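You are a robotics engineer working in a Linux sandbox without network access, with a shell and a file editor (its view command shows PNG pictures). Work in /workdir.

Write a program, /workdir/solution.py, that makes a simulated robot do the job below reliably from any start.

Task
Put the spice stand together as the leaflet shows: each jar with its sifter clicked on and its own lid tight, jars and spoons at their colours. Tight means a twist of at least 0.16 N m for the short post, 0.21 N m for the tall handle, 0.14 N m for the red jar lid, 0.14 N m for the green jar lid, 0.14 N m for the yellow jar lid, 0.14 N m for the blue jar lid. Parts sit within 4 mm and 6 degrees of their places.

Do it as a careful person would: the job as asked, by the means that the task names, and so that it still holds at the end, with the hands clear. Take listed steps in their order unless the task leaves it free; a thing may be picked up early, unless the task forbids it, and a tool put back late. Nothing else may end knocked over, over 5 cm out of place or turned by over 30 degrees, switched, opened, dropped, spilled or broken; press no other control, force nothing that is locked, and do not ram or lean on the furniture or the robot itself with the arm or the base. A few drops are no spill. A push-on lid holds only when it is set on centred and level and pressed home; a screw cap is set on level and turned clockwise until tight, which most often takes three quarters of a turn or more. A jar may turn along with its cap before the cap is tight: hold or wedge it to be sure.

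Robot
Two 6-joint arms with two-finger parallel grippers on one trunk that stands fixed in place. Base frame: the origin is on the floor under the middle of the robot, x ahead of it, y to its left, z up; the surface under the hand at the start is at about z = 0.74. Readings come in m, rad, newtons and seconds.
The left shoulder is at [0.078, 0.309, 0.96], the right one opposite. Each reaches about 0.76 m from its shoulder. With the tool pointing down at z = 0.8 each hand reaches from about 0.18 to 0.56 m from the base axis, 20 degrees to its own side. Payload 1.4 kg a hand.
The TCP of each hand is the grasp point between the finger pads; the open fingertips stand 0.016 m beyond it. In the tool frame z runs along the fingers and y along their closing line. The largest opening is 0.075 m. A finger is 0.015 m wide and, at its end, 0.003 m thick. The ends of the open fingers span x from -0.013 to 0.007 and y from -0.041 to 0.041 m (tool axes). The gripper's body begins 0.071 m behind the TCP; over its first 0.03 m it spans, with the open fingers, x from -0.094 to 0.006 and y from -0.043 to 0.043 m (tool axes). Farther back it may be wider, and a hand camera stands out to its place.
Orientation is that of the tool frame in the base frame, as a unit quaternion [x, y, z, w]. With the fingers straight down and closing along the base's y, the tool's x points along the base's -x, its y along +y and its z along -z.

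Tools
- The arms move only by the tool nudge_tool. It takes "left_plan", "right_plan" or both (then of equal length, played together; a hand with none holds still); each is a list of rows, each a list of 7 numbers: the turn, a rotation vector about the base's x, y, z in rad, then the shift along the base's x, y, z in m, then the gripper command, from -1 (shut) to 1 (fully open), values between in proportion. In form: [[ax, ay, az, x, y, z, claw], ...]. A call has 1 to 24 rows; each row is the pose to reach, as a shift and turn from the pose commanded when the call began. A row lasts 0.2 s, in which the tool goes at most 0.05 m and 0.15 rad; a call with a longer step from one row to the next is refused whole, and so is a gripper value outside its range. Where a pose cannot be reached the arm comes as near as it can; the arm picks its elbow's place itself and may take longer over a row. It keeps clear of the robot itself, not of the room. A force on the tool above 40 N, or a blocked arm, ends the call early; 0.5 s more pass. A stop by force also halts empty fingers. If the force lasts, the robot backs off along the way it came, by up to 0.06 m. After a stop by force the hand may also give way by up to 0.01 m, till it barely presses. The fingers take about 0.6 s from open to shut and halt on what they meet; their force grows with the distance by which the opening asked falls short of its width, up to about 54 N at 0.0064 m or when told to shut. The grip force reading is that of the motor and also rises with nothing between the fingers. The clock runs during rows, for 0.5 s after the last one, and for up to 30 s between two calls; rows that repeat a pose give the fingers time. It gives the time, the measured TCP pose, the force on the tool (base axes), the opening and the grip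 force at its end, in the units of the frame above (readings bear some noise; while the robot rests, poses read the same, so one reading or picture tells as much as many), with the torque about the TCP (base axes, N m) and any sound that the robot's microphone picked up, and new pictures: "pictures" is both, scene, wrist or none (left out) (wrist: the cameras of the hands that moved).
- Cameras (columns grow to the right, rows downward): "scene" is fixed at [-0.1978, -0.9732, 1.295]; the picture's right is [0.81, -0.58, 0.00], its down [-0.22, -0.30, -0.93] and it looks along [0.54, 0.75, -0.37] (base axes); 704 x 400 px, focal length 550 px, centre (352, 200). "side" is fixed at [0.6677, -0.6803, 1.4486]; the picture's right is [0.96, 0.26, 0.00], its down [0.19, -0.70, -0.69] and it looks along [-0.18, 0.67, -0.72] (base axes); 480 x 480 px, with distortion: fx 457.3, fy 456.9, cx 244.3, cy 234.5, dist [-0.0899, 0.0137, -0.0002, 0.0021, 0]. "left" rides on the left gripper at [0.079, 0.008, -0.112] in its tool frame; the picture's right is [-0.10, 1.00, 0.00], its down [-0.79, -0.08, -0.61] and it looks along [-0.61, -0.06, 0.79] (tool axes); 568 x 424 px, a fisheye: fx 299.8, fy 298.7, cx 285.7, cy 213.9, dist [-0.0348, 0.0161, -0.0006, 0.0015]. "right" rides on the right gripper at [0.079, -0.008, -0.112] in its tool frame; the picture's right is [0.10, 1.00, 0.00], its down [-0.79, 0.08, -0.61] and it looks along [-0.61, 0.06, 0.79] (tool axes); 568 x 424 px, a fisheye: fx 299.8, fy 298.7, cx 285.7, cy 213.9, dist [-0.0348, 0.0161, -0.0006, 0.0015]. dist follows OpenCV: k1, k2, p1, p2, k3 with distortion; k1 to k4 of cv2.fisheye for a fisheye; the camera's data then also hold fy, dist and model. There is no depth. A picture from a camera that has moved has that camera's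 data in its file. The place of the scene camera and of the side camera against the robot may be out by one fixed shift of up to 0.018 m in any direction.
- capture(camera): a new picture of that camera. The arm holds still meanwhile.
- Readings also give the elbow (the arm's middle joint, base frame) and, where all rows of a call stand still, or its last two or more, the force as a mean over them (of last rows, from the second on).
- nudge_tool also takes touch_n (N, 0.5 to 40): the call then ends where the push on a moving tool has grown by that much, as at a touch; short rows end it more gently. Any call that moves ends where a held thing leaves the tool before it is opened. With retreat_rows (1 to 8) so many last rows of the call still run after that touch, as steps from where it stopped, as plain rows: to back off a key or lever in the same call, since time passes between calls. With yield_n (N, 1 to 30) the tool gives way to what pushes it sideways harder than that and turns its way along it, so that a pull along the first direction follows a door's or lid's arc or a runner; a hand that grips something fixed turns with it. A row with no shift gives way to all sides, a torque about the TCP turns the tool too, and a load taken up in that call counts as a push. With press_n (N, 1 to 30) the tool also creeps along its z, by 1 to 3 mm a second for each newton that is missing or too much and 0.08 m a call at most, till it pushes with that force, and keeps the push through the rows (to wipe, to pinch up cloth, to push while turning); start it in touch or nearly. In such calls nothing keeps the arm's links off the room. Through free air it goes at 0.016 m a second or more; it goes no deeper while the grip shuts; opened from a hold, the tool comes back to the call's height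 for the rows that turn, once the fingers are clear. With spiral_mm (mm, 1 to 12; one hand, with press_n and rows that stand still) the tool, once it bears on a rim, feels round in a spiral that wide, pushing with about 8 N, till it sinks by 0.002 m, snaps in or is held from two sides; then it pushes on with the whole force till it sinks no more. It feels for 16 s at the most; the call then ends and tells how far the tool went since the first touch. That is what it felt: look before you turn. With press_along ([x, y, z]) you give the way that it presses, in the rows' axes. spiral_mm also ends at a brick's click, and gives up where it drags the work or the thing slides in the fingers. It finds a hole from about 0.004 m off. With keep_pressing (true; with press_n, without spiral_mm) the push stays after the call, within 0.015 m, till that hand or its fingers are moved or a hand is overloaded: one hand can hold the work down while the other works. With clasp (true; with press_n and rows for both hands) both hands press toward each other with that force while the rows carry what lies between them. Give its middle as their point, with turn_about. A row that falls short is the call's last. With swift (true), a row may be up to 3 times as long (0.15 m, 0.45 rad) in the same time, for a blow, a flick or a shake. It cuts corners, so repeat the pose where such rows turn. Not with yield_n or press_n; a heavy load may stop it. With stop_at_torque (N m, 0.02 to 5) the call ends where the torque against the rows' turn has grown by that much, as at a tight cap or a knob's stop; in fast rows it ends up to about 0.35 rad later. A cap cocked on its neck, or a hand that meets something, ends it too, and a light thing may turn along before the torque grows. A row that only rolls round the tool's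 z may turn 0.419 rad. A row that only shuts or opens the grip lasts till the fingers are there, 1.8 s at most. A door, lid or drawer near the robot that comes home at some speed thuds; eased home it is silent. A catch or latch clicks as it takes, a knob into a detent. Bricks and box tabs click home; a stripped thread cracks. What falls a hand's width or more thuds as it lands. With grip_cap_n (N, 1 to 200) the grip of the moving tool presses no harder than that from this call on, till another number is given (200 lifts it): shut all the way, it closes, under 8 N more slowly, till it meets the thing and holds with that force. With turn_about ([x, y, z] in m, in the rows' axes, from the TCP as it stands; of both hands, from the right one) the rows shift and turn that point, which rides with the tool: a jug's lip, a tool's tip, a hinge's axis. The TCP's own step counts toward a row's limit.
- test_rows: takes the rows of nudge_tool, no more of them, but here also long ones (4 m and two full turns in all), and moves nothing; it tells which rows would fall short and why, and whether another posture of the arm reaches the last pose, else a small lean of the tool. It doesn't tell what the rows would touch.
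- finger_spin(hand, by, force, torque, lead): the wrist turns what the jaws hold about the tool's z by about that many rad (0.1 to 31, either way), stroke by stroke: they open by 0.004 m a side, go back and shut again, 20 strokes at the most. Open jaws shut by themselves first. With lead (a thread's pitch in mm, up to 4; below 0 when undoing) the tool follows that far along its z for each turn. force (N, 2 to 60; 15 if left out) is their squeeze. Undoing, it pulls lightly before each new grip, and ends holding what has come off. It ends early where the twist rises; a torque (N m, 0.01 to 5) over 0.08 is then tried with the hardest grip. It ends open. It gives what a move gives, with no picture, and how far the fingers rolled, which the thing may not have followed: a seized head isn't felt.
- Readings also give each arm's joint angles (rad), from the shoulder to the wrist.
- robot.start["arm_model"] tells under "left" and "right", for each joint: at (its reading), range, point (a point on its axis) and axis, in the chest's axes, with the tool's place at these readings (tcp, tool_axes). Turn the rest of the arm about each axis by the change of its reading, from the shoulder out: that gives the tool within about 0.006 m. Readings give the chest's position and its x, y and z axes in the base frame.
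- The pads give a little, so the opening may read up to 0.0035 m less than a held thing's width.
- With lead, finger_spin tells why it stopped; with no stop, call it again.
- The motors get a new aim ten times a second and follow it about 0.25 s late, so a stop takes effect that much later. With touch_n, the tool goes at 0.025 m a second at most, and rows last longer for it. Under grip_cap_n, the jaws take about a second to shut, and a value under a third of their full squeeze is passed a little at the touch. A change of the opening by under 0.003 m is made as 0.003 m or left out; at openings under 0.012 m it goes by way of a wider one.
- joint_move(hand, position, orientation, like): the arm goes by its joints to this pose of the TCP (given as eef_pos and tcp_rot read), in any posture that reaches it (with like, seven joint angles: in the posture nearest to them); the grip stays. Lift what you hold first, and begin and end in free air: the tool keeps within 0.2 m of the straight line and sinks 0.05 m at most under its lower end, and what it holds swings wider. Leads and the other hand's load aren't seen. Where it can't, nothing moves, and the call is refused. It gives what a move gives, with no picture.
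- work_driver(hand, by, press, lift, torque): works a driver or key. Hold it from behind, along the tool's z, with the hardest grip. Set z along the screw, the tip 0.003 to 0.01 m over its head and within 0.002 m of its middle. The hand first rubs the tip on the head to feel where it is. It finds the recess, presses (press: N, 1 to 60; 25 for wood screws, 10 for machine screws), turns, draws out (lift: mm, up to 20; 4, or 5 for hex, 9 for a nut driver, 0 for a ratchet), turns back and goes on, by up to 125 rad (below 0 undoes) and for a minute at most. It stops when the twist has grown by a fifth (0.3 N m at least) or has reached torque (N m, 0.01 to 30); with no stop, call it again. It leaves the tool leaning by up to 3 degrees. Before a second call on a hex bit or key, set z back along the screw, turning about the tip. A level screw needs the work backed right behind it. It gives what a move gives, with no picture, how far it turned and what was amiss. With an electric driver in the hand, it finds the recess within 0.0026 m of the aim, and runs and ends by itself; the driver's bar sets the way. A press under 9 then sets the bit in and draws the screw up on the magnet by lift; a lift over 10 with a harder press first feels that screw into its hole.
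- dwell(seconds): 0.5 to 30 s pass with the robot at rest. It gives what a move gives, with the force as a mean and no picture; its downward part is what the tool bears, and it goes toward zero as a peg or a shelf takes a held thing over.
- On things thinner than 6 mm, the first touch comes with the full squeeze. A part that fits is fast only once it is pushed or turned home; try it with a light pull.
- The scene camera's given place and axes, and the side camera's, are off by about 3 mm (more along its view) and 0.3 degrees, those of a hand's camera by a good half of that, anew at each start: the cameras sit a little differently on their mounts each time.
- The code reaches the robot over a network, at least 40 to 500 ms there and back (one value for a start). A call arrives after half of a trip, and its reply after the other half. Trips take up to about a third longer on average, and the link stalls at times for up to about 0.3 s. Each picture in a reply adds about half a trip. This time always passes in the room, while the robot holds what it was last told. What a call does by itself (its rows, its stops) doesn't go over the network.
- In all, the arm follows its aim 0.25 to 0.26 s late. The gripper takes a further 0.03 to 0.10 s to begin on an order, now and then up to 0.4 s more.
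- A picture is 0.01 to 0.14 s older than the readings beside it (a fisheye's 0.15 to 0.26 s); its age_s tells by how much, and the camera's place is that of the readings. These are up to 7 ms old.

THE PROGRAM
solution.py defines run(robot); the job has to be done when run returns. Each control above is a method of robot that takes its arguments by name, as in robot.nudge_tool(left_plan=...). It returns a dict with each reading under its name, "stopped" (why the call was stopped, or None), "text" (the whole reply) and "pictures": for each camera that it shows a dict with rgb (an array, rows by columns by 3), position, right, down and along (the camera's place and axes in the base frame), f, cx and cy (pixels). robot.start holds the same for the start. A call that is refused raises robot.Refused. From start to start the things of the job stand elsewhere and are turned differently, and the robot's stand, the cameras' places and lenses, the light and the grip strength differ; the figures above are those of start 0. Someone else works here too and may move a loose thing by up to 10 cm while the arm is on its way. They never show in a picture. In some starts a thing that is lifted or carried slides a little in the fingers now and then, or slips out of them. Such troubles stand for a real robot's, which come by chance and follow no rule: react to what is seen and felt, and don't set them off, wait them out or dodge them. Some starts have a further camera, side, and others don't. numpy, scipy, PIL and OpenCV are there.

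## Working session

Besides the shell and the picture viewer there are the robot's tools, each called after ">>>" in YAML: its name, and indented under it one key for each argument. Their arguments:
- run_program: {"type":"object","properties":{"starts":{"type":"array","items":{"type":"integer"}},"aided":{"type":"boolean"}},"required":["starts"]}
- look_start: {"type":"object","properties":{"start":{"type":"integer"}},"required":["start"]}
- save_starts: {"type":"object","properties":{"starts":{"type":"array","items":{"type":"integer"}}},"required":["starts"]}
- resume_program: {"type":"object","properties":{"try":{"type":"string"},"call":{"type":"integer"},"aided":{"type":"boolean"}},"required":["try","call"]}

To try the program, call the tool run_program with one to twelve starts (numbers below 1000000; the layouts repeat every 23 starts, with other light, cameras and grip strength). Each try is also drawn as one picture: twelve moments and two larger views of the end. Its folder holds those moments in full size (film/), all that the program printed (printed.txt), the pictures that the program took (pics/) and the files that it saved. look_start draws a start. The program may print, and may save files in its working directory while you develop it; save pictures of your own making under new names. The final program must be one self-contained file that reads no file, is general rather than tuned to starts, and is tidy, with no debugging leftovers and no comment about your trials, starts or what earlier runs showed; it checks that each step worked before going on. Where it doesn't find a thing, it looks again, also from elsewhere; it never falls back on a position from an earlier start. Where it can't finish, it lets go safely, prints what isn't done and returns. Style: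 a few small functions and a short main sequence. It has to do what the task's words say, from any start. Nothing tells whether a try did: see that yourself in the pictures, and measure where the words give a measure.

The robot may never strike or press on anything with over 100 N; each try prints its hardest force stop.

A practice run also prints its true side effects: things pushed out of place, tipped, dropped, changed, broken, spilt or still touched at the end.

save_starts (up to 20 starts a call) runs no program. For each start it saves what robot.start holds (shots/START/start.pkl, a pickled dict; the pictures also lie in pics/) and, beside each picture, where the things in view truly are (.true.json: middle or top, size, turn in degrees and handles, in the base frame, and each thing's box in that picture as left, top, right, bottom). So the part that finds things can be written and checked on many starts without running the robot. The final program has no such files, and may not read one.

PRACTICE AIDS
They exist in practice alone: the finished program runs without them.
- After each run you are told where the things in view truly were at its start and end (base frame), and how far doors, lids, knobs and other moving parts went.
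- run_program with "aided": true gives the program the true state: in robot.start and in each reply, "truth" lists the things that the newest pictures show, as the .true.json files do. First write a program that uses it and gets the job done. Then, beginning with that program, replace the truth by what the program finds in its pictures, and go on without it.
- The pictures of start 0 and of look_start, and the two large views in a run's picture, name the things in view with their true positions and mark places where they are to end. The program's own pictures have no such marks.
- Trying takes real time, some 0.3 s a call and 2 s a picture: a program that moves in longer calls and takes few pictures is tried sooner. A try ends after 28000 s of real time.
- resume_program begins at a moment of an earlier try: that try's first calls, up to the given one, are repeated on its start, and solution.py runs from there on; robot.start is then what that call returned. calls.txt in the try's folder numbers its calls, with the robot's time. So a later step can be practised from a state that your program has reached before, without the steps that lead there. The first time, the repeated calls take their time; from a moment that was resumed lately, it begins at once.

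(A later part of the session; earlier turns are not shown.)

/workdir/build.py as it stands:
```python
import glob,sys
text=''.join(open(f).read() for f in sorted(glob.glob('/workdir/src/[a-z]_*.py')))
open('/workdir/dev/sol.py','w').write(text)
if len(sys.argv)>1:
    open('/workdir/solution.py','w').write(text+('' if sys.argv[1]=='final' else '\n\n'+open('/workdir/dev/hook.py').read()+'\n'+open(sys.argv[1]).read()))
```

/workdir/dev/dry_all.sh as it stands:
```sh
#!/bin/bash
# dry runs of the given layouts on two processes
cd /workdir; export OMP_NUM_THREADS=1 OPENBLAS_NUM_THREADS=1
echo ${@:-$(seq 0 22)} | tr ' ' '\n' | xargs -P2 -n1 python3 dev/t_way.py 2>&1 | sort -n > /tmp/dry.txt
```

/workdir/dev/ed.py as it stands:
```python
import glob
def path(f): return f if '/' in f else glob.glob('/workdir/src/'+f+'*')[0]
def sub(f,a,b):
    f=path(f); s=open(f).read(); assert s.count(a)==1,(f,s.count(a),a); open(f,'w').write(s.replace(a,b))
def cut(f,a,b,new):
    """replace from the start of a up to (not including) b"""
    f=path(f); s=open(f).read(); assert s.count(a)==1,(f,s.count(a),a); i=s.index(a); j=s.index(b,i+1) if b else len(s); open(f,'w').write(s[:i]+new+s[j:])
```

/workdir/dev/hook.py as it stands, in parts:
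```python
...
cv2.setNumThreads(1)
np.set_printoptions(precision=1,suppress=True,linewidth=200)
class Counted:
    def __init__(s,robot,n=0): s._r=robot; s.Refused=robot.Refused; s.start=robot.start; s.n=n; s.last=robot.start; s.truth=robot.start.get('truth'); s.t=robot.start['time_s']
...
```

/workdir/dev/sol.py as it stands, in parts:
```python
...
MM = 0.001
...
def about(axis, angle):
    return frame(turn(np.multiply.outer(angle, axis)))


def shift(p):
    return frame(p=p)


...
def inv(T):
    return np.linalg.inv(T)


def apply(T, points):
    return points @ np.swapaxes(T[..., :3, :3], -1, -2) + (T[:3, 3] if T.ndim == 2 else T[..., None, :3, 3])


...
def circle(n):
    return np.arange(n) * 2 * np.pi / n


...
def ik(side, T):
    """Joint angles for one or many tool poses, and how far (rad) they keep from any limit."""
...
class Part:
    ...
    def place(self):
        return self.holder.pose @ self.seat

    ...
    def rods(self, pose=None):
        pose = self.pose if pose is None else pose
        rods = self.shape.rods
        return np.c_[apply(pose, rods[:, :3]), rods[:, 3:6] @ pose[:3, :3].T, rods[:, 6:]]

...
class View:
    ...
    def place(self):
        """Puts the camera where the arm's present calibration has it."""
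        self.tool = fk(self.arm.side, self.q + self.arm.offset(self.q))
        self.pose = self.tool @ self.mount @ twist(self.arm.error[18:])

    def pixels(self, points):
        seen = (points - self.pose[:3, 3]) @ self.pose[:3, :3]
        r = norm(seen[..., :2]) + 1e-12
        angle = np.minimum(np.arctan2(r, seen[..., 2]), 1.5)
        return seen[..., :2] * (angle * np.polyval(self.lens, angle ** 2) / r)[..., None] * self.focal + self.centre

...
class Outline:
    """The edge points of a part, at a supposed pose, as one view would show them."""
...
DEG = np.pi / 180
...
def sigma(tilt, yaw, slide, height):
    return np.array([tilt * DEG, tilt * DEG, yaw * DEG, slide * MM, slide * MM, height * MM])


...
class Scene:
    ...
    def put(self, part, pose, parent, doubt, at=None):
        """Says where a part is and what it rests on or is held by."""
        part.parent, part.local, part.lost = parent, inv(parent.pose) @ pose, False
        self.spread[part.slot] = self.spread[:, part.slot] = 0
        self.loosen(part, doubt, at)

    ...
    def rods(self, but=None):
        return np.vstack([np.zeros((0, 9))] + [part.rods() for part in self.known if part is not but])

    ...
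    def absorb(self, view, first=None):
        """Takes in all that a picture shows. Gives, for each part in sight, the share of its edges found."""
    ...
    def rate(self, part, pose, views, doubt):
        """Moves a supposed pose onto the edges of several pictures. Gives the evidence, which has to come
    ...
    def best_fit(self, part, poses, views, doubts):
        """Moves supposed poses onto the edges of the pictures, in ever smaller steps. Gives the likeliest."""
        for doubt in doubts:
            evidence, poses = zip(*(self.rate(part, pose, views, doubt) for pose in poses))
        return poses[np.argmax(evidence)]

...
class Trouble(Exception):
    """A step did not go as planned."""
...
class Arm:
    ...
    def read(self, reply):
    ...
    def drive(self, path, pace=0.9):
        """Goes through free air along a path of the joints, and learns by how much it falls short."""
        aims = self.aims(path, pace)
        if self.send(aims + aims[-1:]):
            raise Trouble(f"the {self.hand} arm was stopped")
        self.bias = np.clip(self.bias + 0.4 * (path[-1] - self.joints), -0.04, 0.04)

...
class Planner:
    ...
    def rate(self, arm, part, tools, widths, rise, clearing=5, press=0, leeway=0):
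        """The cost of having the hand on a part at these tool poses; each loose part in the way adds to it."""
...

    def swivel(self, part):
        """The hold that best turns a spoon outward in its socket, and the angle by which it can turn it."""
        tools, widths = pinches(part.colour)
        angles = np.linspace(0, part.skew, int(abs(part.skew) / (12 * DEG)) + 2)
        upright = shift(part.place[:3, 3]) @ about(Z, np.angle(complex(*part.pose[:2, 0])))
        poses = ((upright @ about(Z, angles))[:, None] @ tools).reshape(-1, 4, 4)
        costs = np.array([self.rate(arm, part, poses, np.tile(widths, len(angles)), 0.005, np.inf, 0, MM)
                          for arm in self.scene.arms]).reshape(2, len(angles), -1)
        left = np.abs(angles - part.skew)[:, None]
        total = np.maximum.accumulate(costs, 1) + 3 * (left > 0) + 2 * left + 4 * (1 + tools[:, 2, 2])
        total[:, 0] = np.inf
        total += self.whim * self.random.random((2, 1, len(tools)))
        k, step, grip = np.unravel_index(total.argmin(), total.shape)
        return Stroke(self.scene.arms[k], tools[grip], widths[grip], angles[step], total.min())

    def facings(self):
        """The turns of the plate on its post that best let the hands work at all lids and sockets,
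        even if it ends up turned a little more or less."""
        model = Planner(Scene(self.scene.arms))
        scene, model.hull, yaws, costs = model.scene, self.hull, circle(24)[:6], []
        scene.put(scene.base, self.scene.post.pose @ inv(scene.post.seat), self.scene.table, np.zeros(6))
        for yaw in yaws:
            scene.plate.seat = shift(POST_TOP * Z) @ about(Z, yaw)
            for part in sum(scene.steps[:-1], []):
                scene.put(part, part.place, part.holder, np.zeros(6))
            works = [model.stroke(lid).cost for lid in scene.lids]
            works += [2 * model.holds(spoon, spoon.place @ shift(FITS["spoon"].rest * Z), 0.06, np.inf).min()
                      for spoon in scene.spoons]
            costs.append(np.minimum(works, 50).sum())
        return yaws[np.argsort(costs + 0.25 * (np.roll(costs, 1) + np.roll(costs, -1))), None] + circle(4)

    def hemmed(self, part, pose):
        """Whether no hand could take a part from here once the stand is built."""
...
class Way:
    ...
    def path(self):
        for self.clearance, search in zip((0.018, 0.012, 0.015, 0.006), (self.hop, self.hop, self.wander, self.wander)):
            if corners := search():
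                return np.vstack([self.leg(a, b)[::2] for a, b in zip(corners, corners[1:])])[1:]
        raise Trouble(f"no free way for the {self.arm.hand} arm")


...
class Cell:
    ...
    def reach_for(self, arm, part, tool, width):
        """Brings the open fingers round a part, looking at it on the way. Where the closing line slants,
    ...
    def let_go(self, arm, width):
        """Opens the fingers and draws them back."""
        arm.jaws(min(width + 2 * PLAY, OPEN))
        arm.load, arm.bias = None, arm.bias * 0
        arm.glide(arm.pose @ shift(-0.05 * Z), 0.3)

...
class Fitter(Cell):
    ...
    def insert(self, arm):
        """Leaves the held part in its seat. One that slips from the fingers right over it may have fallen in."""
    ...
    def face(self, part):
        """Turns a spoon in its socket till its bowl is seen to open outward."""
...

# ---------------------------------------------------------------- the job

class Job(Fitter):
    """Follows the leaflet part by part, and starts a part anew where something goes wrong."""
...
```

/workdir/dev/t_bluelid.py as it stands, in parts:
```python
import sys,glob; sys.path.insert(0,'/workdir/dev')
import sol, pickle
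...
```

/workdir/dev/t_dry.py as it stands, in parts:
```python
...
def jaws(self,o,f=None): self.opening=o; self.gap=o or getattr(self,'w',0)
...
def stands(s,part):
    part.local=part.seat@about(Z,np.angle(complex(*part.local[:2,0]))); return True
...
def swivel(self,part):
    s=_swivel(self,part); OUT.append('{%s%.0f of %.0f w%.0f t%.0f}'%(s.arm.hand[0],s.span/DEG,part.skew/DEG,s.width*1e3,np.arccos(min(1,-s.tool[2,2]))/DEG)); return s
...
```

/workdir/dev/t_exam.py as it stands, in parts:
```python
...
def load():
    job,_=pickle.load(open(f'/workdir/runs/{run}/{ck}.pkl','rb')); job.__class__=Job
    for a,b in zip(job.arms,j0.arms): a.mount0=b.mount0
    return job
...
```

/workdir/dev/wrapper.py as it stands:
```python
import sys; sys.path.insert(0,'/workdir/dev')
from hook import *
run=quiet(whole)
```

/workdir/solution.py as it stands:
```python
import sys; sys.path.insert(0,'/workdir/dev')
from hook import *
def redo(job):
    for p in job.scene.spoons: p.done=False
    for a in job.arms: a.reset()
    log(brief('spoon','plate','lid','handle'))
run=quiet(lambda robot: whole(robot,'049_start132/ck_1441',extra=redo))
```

```bash
cd /workdir && ls runs/052_start132/*.pkl runs/052_start132/v | tr '\n' ' '; ls dev/*.py | tr '\n' ' '; cat > dev/t_face.py <<'E'
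import sys,glob; sys.path.insert(0,'/workdir/dev')
import sol, pickle
from sol import *
from hook import overlay
f=sys.argv[1]
cell,part,views,tr=pickle.load(open(f,'rb')); sc=cell.scene
doubt=sigma(2,6,.5,1.5)
ims=[]
true=float(tr.split()[1])
seat=np.angle(complex(*part.seat[:2,3]))
for sk in range(-40,41,4):
    p=part.place@about(Z,seat-(true+sk)*DEG)
    e,p2=sc.rate(part,p,views,sigma(2,0.5,.5,1.5))
    es=[sc.rate(part,p2,[v],sigma(0.01,0.01,.01,.01))[0] for v in views]
    print(sk,'%.3f'%e,np.round(es,2).tolist())
pose=sc.best_fit(part,part.place@about(Z,circle(12)),views,(sigma(2,12,.5,1),doubt/2))
sc.put(part,pose,part.holder,doubt); print('best',part.skew/DEG,tr)
for v in views:
    s=sc.absorb(v,part); print(part.skew/DEG,s.get(part))
def crop(v,pose):
    z=6; c=v.pixels(apply(pose,(part.height-.015)*Z)).astype(int); 
    im=cv2.resize(v.rgb[...,::-1],None,fx=z,fy=z,interpolation=cv2.INTER_CUBIC)
    o=Outline(v,part,pose,sc.rods(but=part))
    for u in o.pixels: cv2.circle(im,tuple(((u+.5)*z).astype(int).tolist()),2,(0,255,255),-1)
    im=cv2.copyMakeBorder(im,300,300,300,300,cv2.BORDER_CONSTANT)
    return im[c[1]*z+100:c[1]*z+500,c[0]*z+100:c[0]*z+500]
tp=sc.rate(part,part.place@about(Z,seat-true*DEG),views,sigma(2,.5,.5,1.5))[1]
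cv2.imwrite('pics/face.jpg',np.vstack([np.hstack([crop(v,p) for v in views]) for p in (part.pose,tp)]))
E
python3 - <<'E'
import re
s=open('/workdir/dev/t_face.py').read().replace("from hook import overlay\n","np.set_printoptions(precision=1,suppress=True,linewidth=200)\n")
open('/workdir/dev/t_face.py','w').write(s)
E
python3 dev/t_face.py runs/052_start132/sp_1503.pkl
```

```text
runs/052_start132/ck_1443.pkl runs/052_start132/ck_1573.pkl runs/052_start132/ck_1598.pkl runs/052_start132/ck_1675.pkl runs/052_start132/sp_1482.pkl runs/052_start132/sp_1503.pkl runs/052_start132/sp_1527.pkl runs/052_start132/sp_1555.pkl runs/052_start132/sp_1573.pkl runs/052_start132/sp_1580.pkl runs/052_start132/sp_1598.pkl runs/052_start132/sp_1607.pkl runs/052_start132/sp_1629.pkl runs/052_start132/sp_1652.pkl runs/052_start132/sp_1675.pkl runs/052_start132/sp_1686.pkl runs/052_start132/sp_1706.pkl  runs/052_start132/v: 1445.jpg 1447.jpg 1449.jpg 1453.jpg 1456.jpg 1458.jpg 1460.jpg 1470.jpg 1482.jpg 1486.jpg 1488.jpg 1503.jpg 1508.jpg 1510.jpg 1527.jpg 1532.jpg 1534.jpg 1555.jpg 1557.jpg 1559.jpg 1573.jpg 1580.jpg 1582.jpg 1584.jpg 1598.jpg 1607.jpg 1610.jpg 1612.jpg 1629.jpg 1633.jpg 1635.jpg 1652.jpg 1656.jpg 1658.jpg 1675.jpg 1686.jpg 1690.jpg 1692.jpg 1706.jpg dev/core.py dev/crop.py dev/ed.py dev/exp.py dev/hook.py dev/kin.py dev/logger.py dev/measure0.py dev/measure1.py dev/measure2.py dev/measure3.py dev/pk.py dev/pks.py dev/replay.py dev/sheet.py dev/sol.py dev/stats.py dev/stats2.py dev/stats3.py dev/stats4.py dev/t_all.py dev/t_berth.py dev/t_bluelid.py dev/t_body.py dev/t_cache.py dev/t_cover.py dev/t_dry.py dev/t_exam.py dev/t_find.py dev/t_map.py dev/t_plan.py dev/t_rank.py dev/t_replay.py dev/t_servo.py dev/t_servo2.py dev/t_servo3.py dev/t_servo4.py dev/t_shade.py dev/t_shape.py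 dev/t_shelf.py dev/t_shelf2.py dev/t_spoon.py dev/t_stand.py dev/t_top.py dev/t_upset.py dev/t_way.py dev/t_wood.py dev/t_wood2.py dev/t_yaw.py dev/tight.py dev/tight2.py dev/vis0.py dev/wrapper.py -40 0.450 [0.43, 0.25, 0.53]
-36 0.427 [0.45, 0.22, 0.46]
-32 0.443 [0.45, 0.26, 0.46]
-28 0.450 [0.47, 0.25, 0.47]
-24 0.457 [0.49, 0.27, 0.49]
-20 0.446 [0.45, 0.31, 0.45]
-16 0.472 [0.5, 0.28, 0.47]
-12 0.479 [0.5, 0.26, 0.49]
-8 0.490 [0.49, 0.31, 0.48]
-4 0.480 [0.47, 0.36, 0.46]
0 0.474 [0.47, 0.33, 0.47]
4 0.503 [0.51, 0.27, 0.51]
8 0.476 [0.47, 0.25, 0.48]
12 0.494 [0.51, 0.33, 0.5]
16 0.467 [0.48, 0.33, 0.44]
20 0.483 [0.51, 0.31, 0.48]
24 0.443 [0.48, 0.27, 0.44]
28 0.423 [0.46, 0.26, 0.45]
32 0.444 [0.5, 0.25, 0.42]
36 0.460 [0.5, 0.27, 0.45]
40 0.417 [0.42, 0.26, 0.42]
best 18.63452860698773 true 0 tilt 1
18.5633286204555 0.725
14.52883822433584 0.5757575757575758
14.539840490394093 0.8125
```

View /workdir/pics/face.jpg

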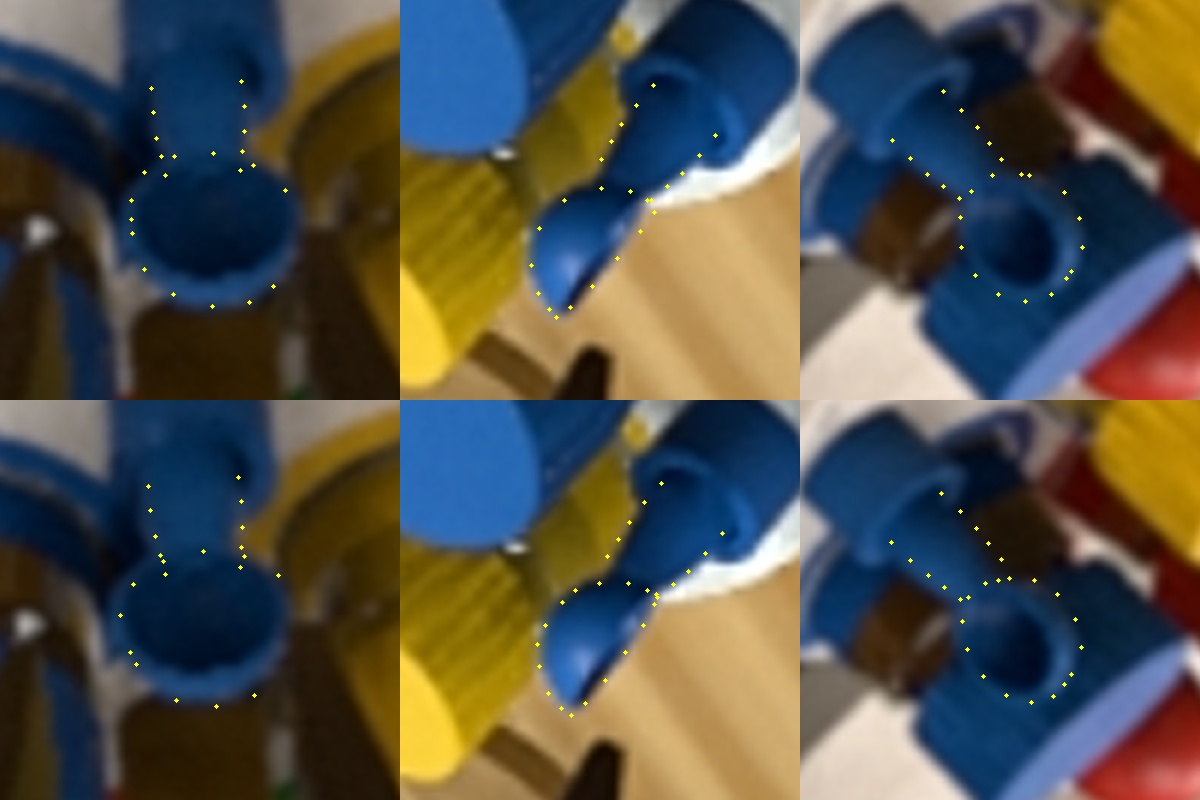

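```bash
cd /workdir && grep -E "STANDS|SWIVEL" runs/051_start132/log.txt | cut -c1-150; python3 - <<'E'
import sys; sys.path.insert(0,'dev')
from ed import *
cut('h_','    def swivel(self, part):','\n\n# ---------------------------------------------------------------- the job','''    def swivel(self, part):
        """Takes a spoon lightly by its bowl, sets it upright and turns it outward, as far as one stroke goes.
        Gives whether it went all the way with a finger flat on its rim, which squares it better than pictures can."""
        arm, tool, width, span, cost = self.planner.swivel(part)
        if cost == np.inf:
            raise Trouble(f"no hand can turn the {part.name}")
        before = part.skew
        self.reach_for(arm, part, tool, width)
        arm.jaws(0, 6)
        if abs(arm.gap - width) > 4.5 * MM:
            raise Trouble(f"the {part.name} is not gripped well")
        span += np.angle(np.exp(1j * (part.skew - before)))
        now = inv(part.place) @ part.pose
        yaws = np.arctan2(now[1, 0], now[0, 0]) + np.linspace(0, span, int(abs(span) / (6 * DEG)) + 2)
        upright = part.place @ shift(now[2, 3] * Z) @ about(Z, yaws)
        arm.drive(ik(arm.side, upright @ inv(part.pose) @ arm.pose)[0], 0.7)
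        self.scene.put(part, upright[-1], part.holder, sigma(2, 6, 0.5, 1))
        self.let_go(arm, width)
        return width < 1.5 * part.radius and abs(part.skew) < DEG

    def face(self, part):
        """Turns a spoon in its socket till its bowl is seen to open outward."""
        leeway = 0
        for _ in range(6):
            if not self.stands(part):
                self.stale = True
                raise Trouble(f"the {part.name} does not stand in its socket")
            if abs(part.skew) < leeway:
                return
            leeway = (7 if self.swivel(part) else 2.5) * DEG
        raise Trouble(f"the {part.name} does not face outward")
''')
sub('f_','''        total = np.maximum.accumulate(costs, 1) + 3 * (left > 0) + 2 * left + 4 * (1 + tools[:, 2, 2])
''','''        total = np.maximum.accumulate(costs, 1) + 3 * (left > 0) + 2 * left
        total += 4 * (1 + tools[:, 2, 2]) + 4.5 * (widths > widths.min())
''')
E
python3 build.py && awk 'length>120' src/*.py; cat dev/t_way.py; cat dev/t_dry.py | head -80
```

```text
[1480 3227s] STANDS blue spoon [-0.  -0.8  0.1] tilt 0.2 skew 28.1 true 30 tilt 0 
[1480 3227s] SWIVEL blue spoon right width 10 span 28 tilt 14 cost 0.1
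[1500 3285s] STANDS blue spoon [-0.8 -0.3  0.4] tilt 0.3 skew 1.5 true 0 tilt 0 
[1510 3318s] STANDS red spoon [ 0.5 -3.2  0.8] tilt 3.5 skew -77.6 true -79 tilt 4 
[1510 3318s] SWIVEL red spoon right width 18 span -78 tilt 14 cost 0.8
[1534 3389s] STANDS red spoon [-1.9 -1.8  0.8] tilt 3.3 skew 0.3 true -1 tilt 3 
[1543 3421s] STANDS green spoon [ 2.7 -0.4  1. ] tilt 3.5 skew 64.7 true 65 tilt 3 
[1543 3421s] SWIVEL green spoon right width 14 span 65 tilt 14 cost 0.3
[1563 3470s] STANDS green spoon [3.1 2.4 0.9] tilt 4.8 skew 1.3 true 1 tilt 4 
[1574 3507s] STANDS yellow spoon [0.1 0.4 0.4] tilt 0.5 skew -57.2 true -57 tilt 0 
[1574 3507s] SWIVEL yellow spoon left width 12 span -57 tilt 28 cost 0.8
[1594 3565s] STANDS yellow spoon [1.7 0.3 0.8] tilt 1.8 skew 1.4 true 1 tilt 1 
"""dry run that saves the state at each planning failure to /tmp/fail_LAYOUT_K.pkl"""
import sys; sys.path[:0]=['/workdir/dev','/workdir']
from t_dry import *
import t_dry,traceback
K=[0]; S=['']
def dump(kind,*obj):
    job=JOB[0]; rb=job.robot; job.robot=None; keep=[(a.robot,a.reply) for a in job.arms]
    for a in job.arms: a.robot=a.reply=None
    pickle.dump((job,*obj),open(f'/tmp/fail/{S[0]}_{K[0]}_{kind}.pkl','wb')); K[0]+=1
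    job.robot=rb
    for a,(r,p) in zip(job.arms,keep): a.robot,a.reply=r,p
JOB=[None]; _att=Job.attempt
def att(self,*a): JOB[0]=self; return _att(self,*a)
Job.attempt=att
_way=Way.path
def way(self):
    try: return _way(self)
    except Trouble:
        if K[0]<4: dump('way',self.arm,self.ends[1],[f.name for f in traceback.extract_stack()][-7:-1])
        raise
Way.path=way
_wander=Way.wander
def wander(self):
    t=time.time(); c=_wander(self); OUT.append('~%s/%.1fs'%(c and len(c),time.time()-t)); return c
Way.wander=wander
_nm=Job.next_move
def nm(self,part):
    try: return _nm(self,part)
    except Trouble:
        if self.planner.whim==0: dump('move',part)
        raise
Job.next_move=nm
_b=Planner.berth
def b(self):
    m=_b(self)
    if m is None and self.whim==0: dump('berth')
    return m
Planner.berth=b
_send=Arm.send
def send(self,aims,*a,**k):
    n=len(OUT); _send(self,aims,*a,**k)
    if len(OUT)>n: OUT[-1]='BODY(%s,%.0f)'%('>'.join(f.name for f in traceback.extract_stack()[-6:-1]),1e3*own_gap(self.side,*arm_balls(self.side,np.array(aims),self.opening)).min())
Arm.send=send
import os; os.makedirs('/tmp/fail',exist_ok=True)
for s in sys.argv[1:]: S[0]=s; K[0]=0; dry(s)
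"""the whole job on a kinematic stand-in, without pictures. Arguments: layouts (truth scenes) or checkpoints"""
import sys,time,pickle; sys.path[:0]=['/workdir/dev','/workdir']
import sol
from t_plan import *
OUT=[]; rnd=np.random.default_rng(0)
sol.DRAG=np.zeros(6); sol.BACKLASH=np.full(6,1e-9); sol.print=lambda *a: OUT.append('!!'+str(a[0]).replace('the ',''))
def send(self,aims,openings=None,pictures='none',**o):
    aims=np.clip(aims,*LIMITS.T); self.q=self.aim=aims[-1]
    if openings: self.opening=openings[-1]
    if own_gap(self.side,*arm_balls(self.side,aims,self.opening)).min()<-.003: OUT.append('BODY')
Arm.send=send; Arm.reset=lambda s:None
_push=Arm.push
def push(self,poses,forces,*a,**k):
    _push(self,poses,forces,*a,**k); self.q=self.aim=np.clip(ik(self.side,poses[-1])[0]-self.offset(self.q),*LIMITS.T); self.snapped|=bool(np.min(forces)<-26); self.n=getattr(self,'n',0)+1
Arm.push=push; Arm.force=np.zeros(3); Arm.moment=lambda s,a:.5*(s.n>4)
def jaws(self,o,f=None): self.opening=o; self.gap=o or getattr(self,'w',0)
Arm.jaws=jaws
_reach=Cell.reach_for
def reach(self,arm,part,tool,width): arm.w=width; arm.n=0; _reach(self,arm,part,tool,width)
Cell.reach_for=reach
def look(self,arm,part,unseen=0): self.fresh.add(part); return 1.
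Cell.look=look
def search(self):
    self.stale=False; self.tour()
    for p in self.scene.all: p.evidence=1
Cell.search=search; Arm.picture=lambda s:None
_pick=Cell.pick
def pick(self,m):
    _pick(self,m); a=m.arm; a.load.local=twist(rnd.normal(size=6)*[.005,.025,.005,.0007,0,.0007])@a.load.local
Cell.pick=pick
Fitter.probe=lambda s,arm,over,sp: arm.glide(over(FITS[arm.load.kind].rest*Z)) or True
def sits(s,arm,part,h):
    if h==3*MM: part.local=part.seat.copy()
    return True
Fitter.sits=sits
def stands(s,part):
    part.local=part.seat@about(Z,np.angle(complex(*part.local[:2,0]))); return True
Fitter.stands=stands
_swivel=Planner.swivel
def swivel(self,part):
    s=_swivel(self,part); OUT.append('{%s%.0f of %.0f w%.0f t%.0f}'%(s.arm.hand[0],s.span/DEG,part.skew/DEG,s.width*1e3,np.arccos(min(1,-s.tool[2,2]))/DEG)); return s
Planner.swivel=swivel
def desc(m,last=False): return '%s:%s PULL p%.0f'%(m.arm.hand[0],m.part.name,np.degrees(np.arccos(-(m.part.pose@m.tool)[2,2]))) if m.grip is None else describe(m,last)+('%s'%m.goal[:2,3].round(2) if m.part.kind=='base' else '')
_carry=Cell.carry_out
def carry(self,m): OUT.append(desc(m)); _carry(self,m)
Cell.carry_out=carry
_next=Job.next_move
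def nxt(self,part):
    m,last=_next(self,part)
    if last and V and (m.part.pose@m.tool)[2,2]>-.75: OUT.append(desc(m,True))
    return m,last
Job.next_move=nxt
_stroke=Planner.stroke
def stroke(self,part,*a):
    s=_stroke(self,part,*a)
    if part.seated and not a: OUT.append('(%s%.0f/%.0f)'%(s.arm.hand[0],s.span/DEG,np.arccos(min(1,-s.tool[2,2]))/DEG))
    return s
Planner.stroke=stroke
V=False
def dry(s):
    global rnd; OUT.clear(); t0=time.time()
    if s.isdigit():
        rnd=np.random.default_rng(int(s)); job=truth_job(int(s)%23,(1,int(s)//23%2))
        for a in job.arms: a.error[:6]=rnd.normal(size=6)*ARM_SPREAD[:6]
    else:
        job=pickle.load(open(f'/workdir/runs/{s}.pkl','rb'))[0]; job.fresh=set()
    job.robot=type('R',(),{'Refused':ZeroDivisionError}); job.stale=False
    for a in job.arms: a.bias*=0
    for p in job.scene.all: p.evidence=1; p.shape=Shape(p.kind,p.colour); p.done|=p.lost and p.kind in('sifter','spoon')
    if not job.scene.post.seated: job.attempt(job.berth)
    for step in job.scene.steps:
        OUT.append("|")
        if not all(p.done for p in step) and not job.complete(step): break
    job.attempt(job.park)
    out=[o for k,o in enumerate(OUT) if k==0 or o!=OUT[k-1]]
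    print(s,*out,'MISSING' if (m:=[p.name for st in job.scene.steps for p in st if not p.done]) else '',*m,'%.0fs'%(time.time()-t0),flush=True)
if __name__=='__main__':
    for s in sys.argv[1:]: dry(s)
```

```bash
cd /workdir && time dev/dry_all.sh; cat /tmp/dry.txt | while read l; do echo "$(echo "$l" | cut -d' ' -f1) $(echo "$l" | grep -oE '\{[^}]*\}|!![a-z ]*|MISSING.*|BODY' | tr '\n' ' ')"; done
```

```text
Still running in the background as job /tmp/bash_jobs.1000/5056eed08eec (pid 17745).
```

```bash
cat /tmp/bash_jobs.1000/5056eed08eec/stdout | cut -c1-260
```

```text
0 !!post cannot be put there as it is held r {r45 of 45 w14 t14} {r-60 of -60 w18 t14} {l-60 of -60 w12 t28} {r30 of 30 w10 t14} 
1 {r45 of 45 w18 t14} {r-30 of -30 w14 t0} {r75 of 75 w12 t14} {l-30 of -30 w10 t28} 
2 {r-30 of -30 w12 t14} {l-45 of -45 w18 t28} {r30 of 30 w14 t14} {r45 of 45 w10 t14} 
3 {l15 of 15 w18 t14} {r15 of 15 w12 t14} {r60 of 60 w14 t14} {l-45 of -45 w10 t28} 
4 {l-45 of -45 w12 t14} {r45 of 45 w18 t28} {l-30 of -30 w14 t14} {l-45 of -45 w10 t14} 
5 {r15 of 15 w12 t14} BODY {r60 of 60 w10 t14} {r30 of 30 w18 t14} {l-60 of -60 w14 t28} 
6 {l-60 of -60 w12 t28} {r45 of 45 w14 t14} {l-60 of -60 w18 t14} {r30 of 30 w10 t14} 
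7 {l30 of 30 w12 t14} {r30 of 30 w18 t28} {l-30 of -30 w14 t14} {l-30 of -30 w10 t14} 
8 {r60 of 60 w12 t14} {r-45 of -45 w14 t14} {r30 of 30 w18 t14} {l-60 of -60 w10 t28} 
9 {r30 of 30 w18 t14} {l-60 of -60 w10 t28} {r-30 of -30 w14 t0} {r60 of 60 w12 t14} 
10 {l-60 of -60 w12 t28} {r30 of 30 w14 t14} {r60 of 60 w18 t14} {r30 of 30 w10 t14} 
11 {l-90 of -90 w12 t14} {r45 of 45 w14 t28} {l15 of 15 w10 t14} {l-60 of -60 w18 t14} 
12 {l45 of 45 w14 t14} {r-60 of -60 w12 t14} {r60 of 60 w10 t14} {l-60 of -60 w18 t14} 
13 {l-60 of -60 w12 t28} {r75 of 75 w18 t14} {r30 of 30 w14 t14} {l15 of 15 w10 t14} 
14 {r60 of 60 w12 t14} {r-30 of -30 w14 t0} {r45 of 45 w18 t14} {l-30 of -30 w10 t28} 
15 {l45 of 45 w18 t14} {r-60 of -60 w14 t14} {r30 of 30 w12 t14} {l-60 of -60 w10 t14} 
16 {l-60 of -60 w12 t14} {r45 of 45 w14 t14} {r-75 of -75 w18 t14} {r45 of 45 w10 t14} 
17 {r30 of 30 w14 t14} {r-60 of -60 w18 t14} {l-60 of -60 w12 t28} {l15 of 15 w10 t14} 
18 {r45 of 45 w12 t14} {r-36 of -60 w14 t28} {l-24 of -24 w14 t28} {r45 of 45 w18 t14} {r0 of 0 w10 t14} 
19 {r15 of 15 w12 t14} {r60 of 60 w10 t14} {r15 of 15 w18 t14} {l-60 of -60 w14 t28} 
20 {r-30 of -30 w14 t0} {r45 of 45 w12 t14} {l30 of 30 w18 t14} {l-45 of -45 w10 t14} 
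21 {l-60 of -60 w12 t28} {r45 of 45 w14 t14} {r-45 of -45 w18 t14} {r30 of 30 w10 t14} 
22 {r45 of 45 w12 t14} {r-45 of -45 w14 t14} {r-45 of -45 w10 t14} {r30 of 30 w18 t0} 
```

```bash
cd /workdir && grep -E "^(5|0) " /tmp/dry.txt | cut -c1-900
```

```text
0 r:base h23 t15 p15>up[ 0.44 -0.07] | r:post h30 t77 p37 i35>ly !!post cannot be put there as it is held r:post h30 t65 p25>ly (r210/0) | r:blue jar h64 t-45 p45>up (r120/15) | ~4/0.4s | (r90/10) ~4/0.3s (l90/30) (r90/30) (r90/10) | {r45 of 45 w14 t14} {r-60 of -60 w18 t14} {l-60 of -60 w12 t28} {r30 of 30 w10 t14}  63s
5 r:red jar h64 t-0 p0>up r:base h23 t-0 p0>up[ 0.41 -0.05] | l:post h30 t-105 p21 i15>ly (r195/0) | (r120/15) | ~4/0.2s (r60/10) r:green lid h12 t-48 p48>up (r90/10) (r90/30) | {r15 of 15 w12 t14} BODY(mount>insert>let_go>glide>drive,-4) {r60 of 60 w10 t14} {r30 of 30 w18 t14} {l-60 of -60 w14 t28}  51s
```

```bash
cd /workdir && cp dev/wrapper.py solution.py && rm -rf src_053 && cp -r src src_053 && df -h /workdir | tail -1
```

```text
/dev/vda        252G   14G   68G  17% /
```

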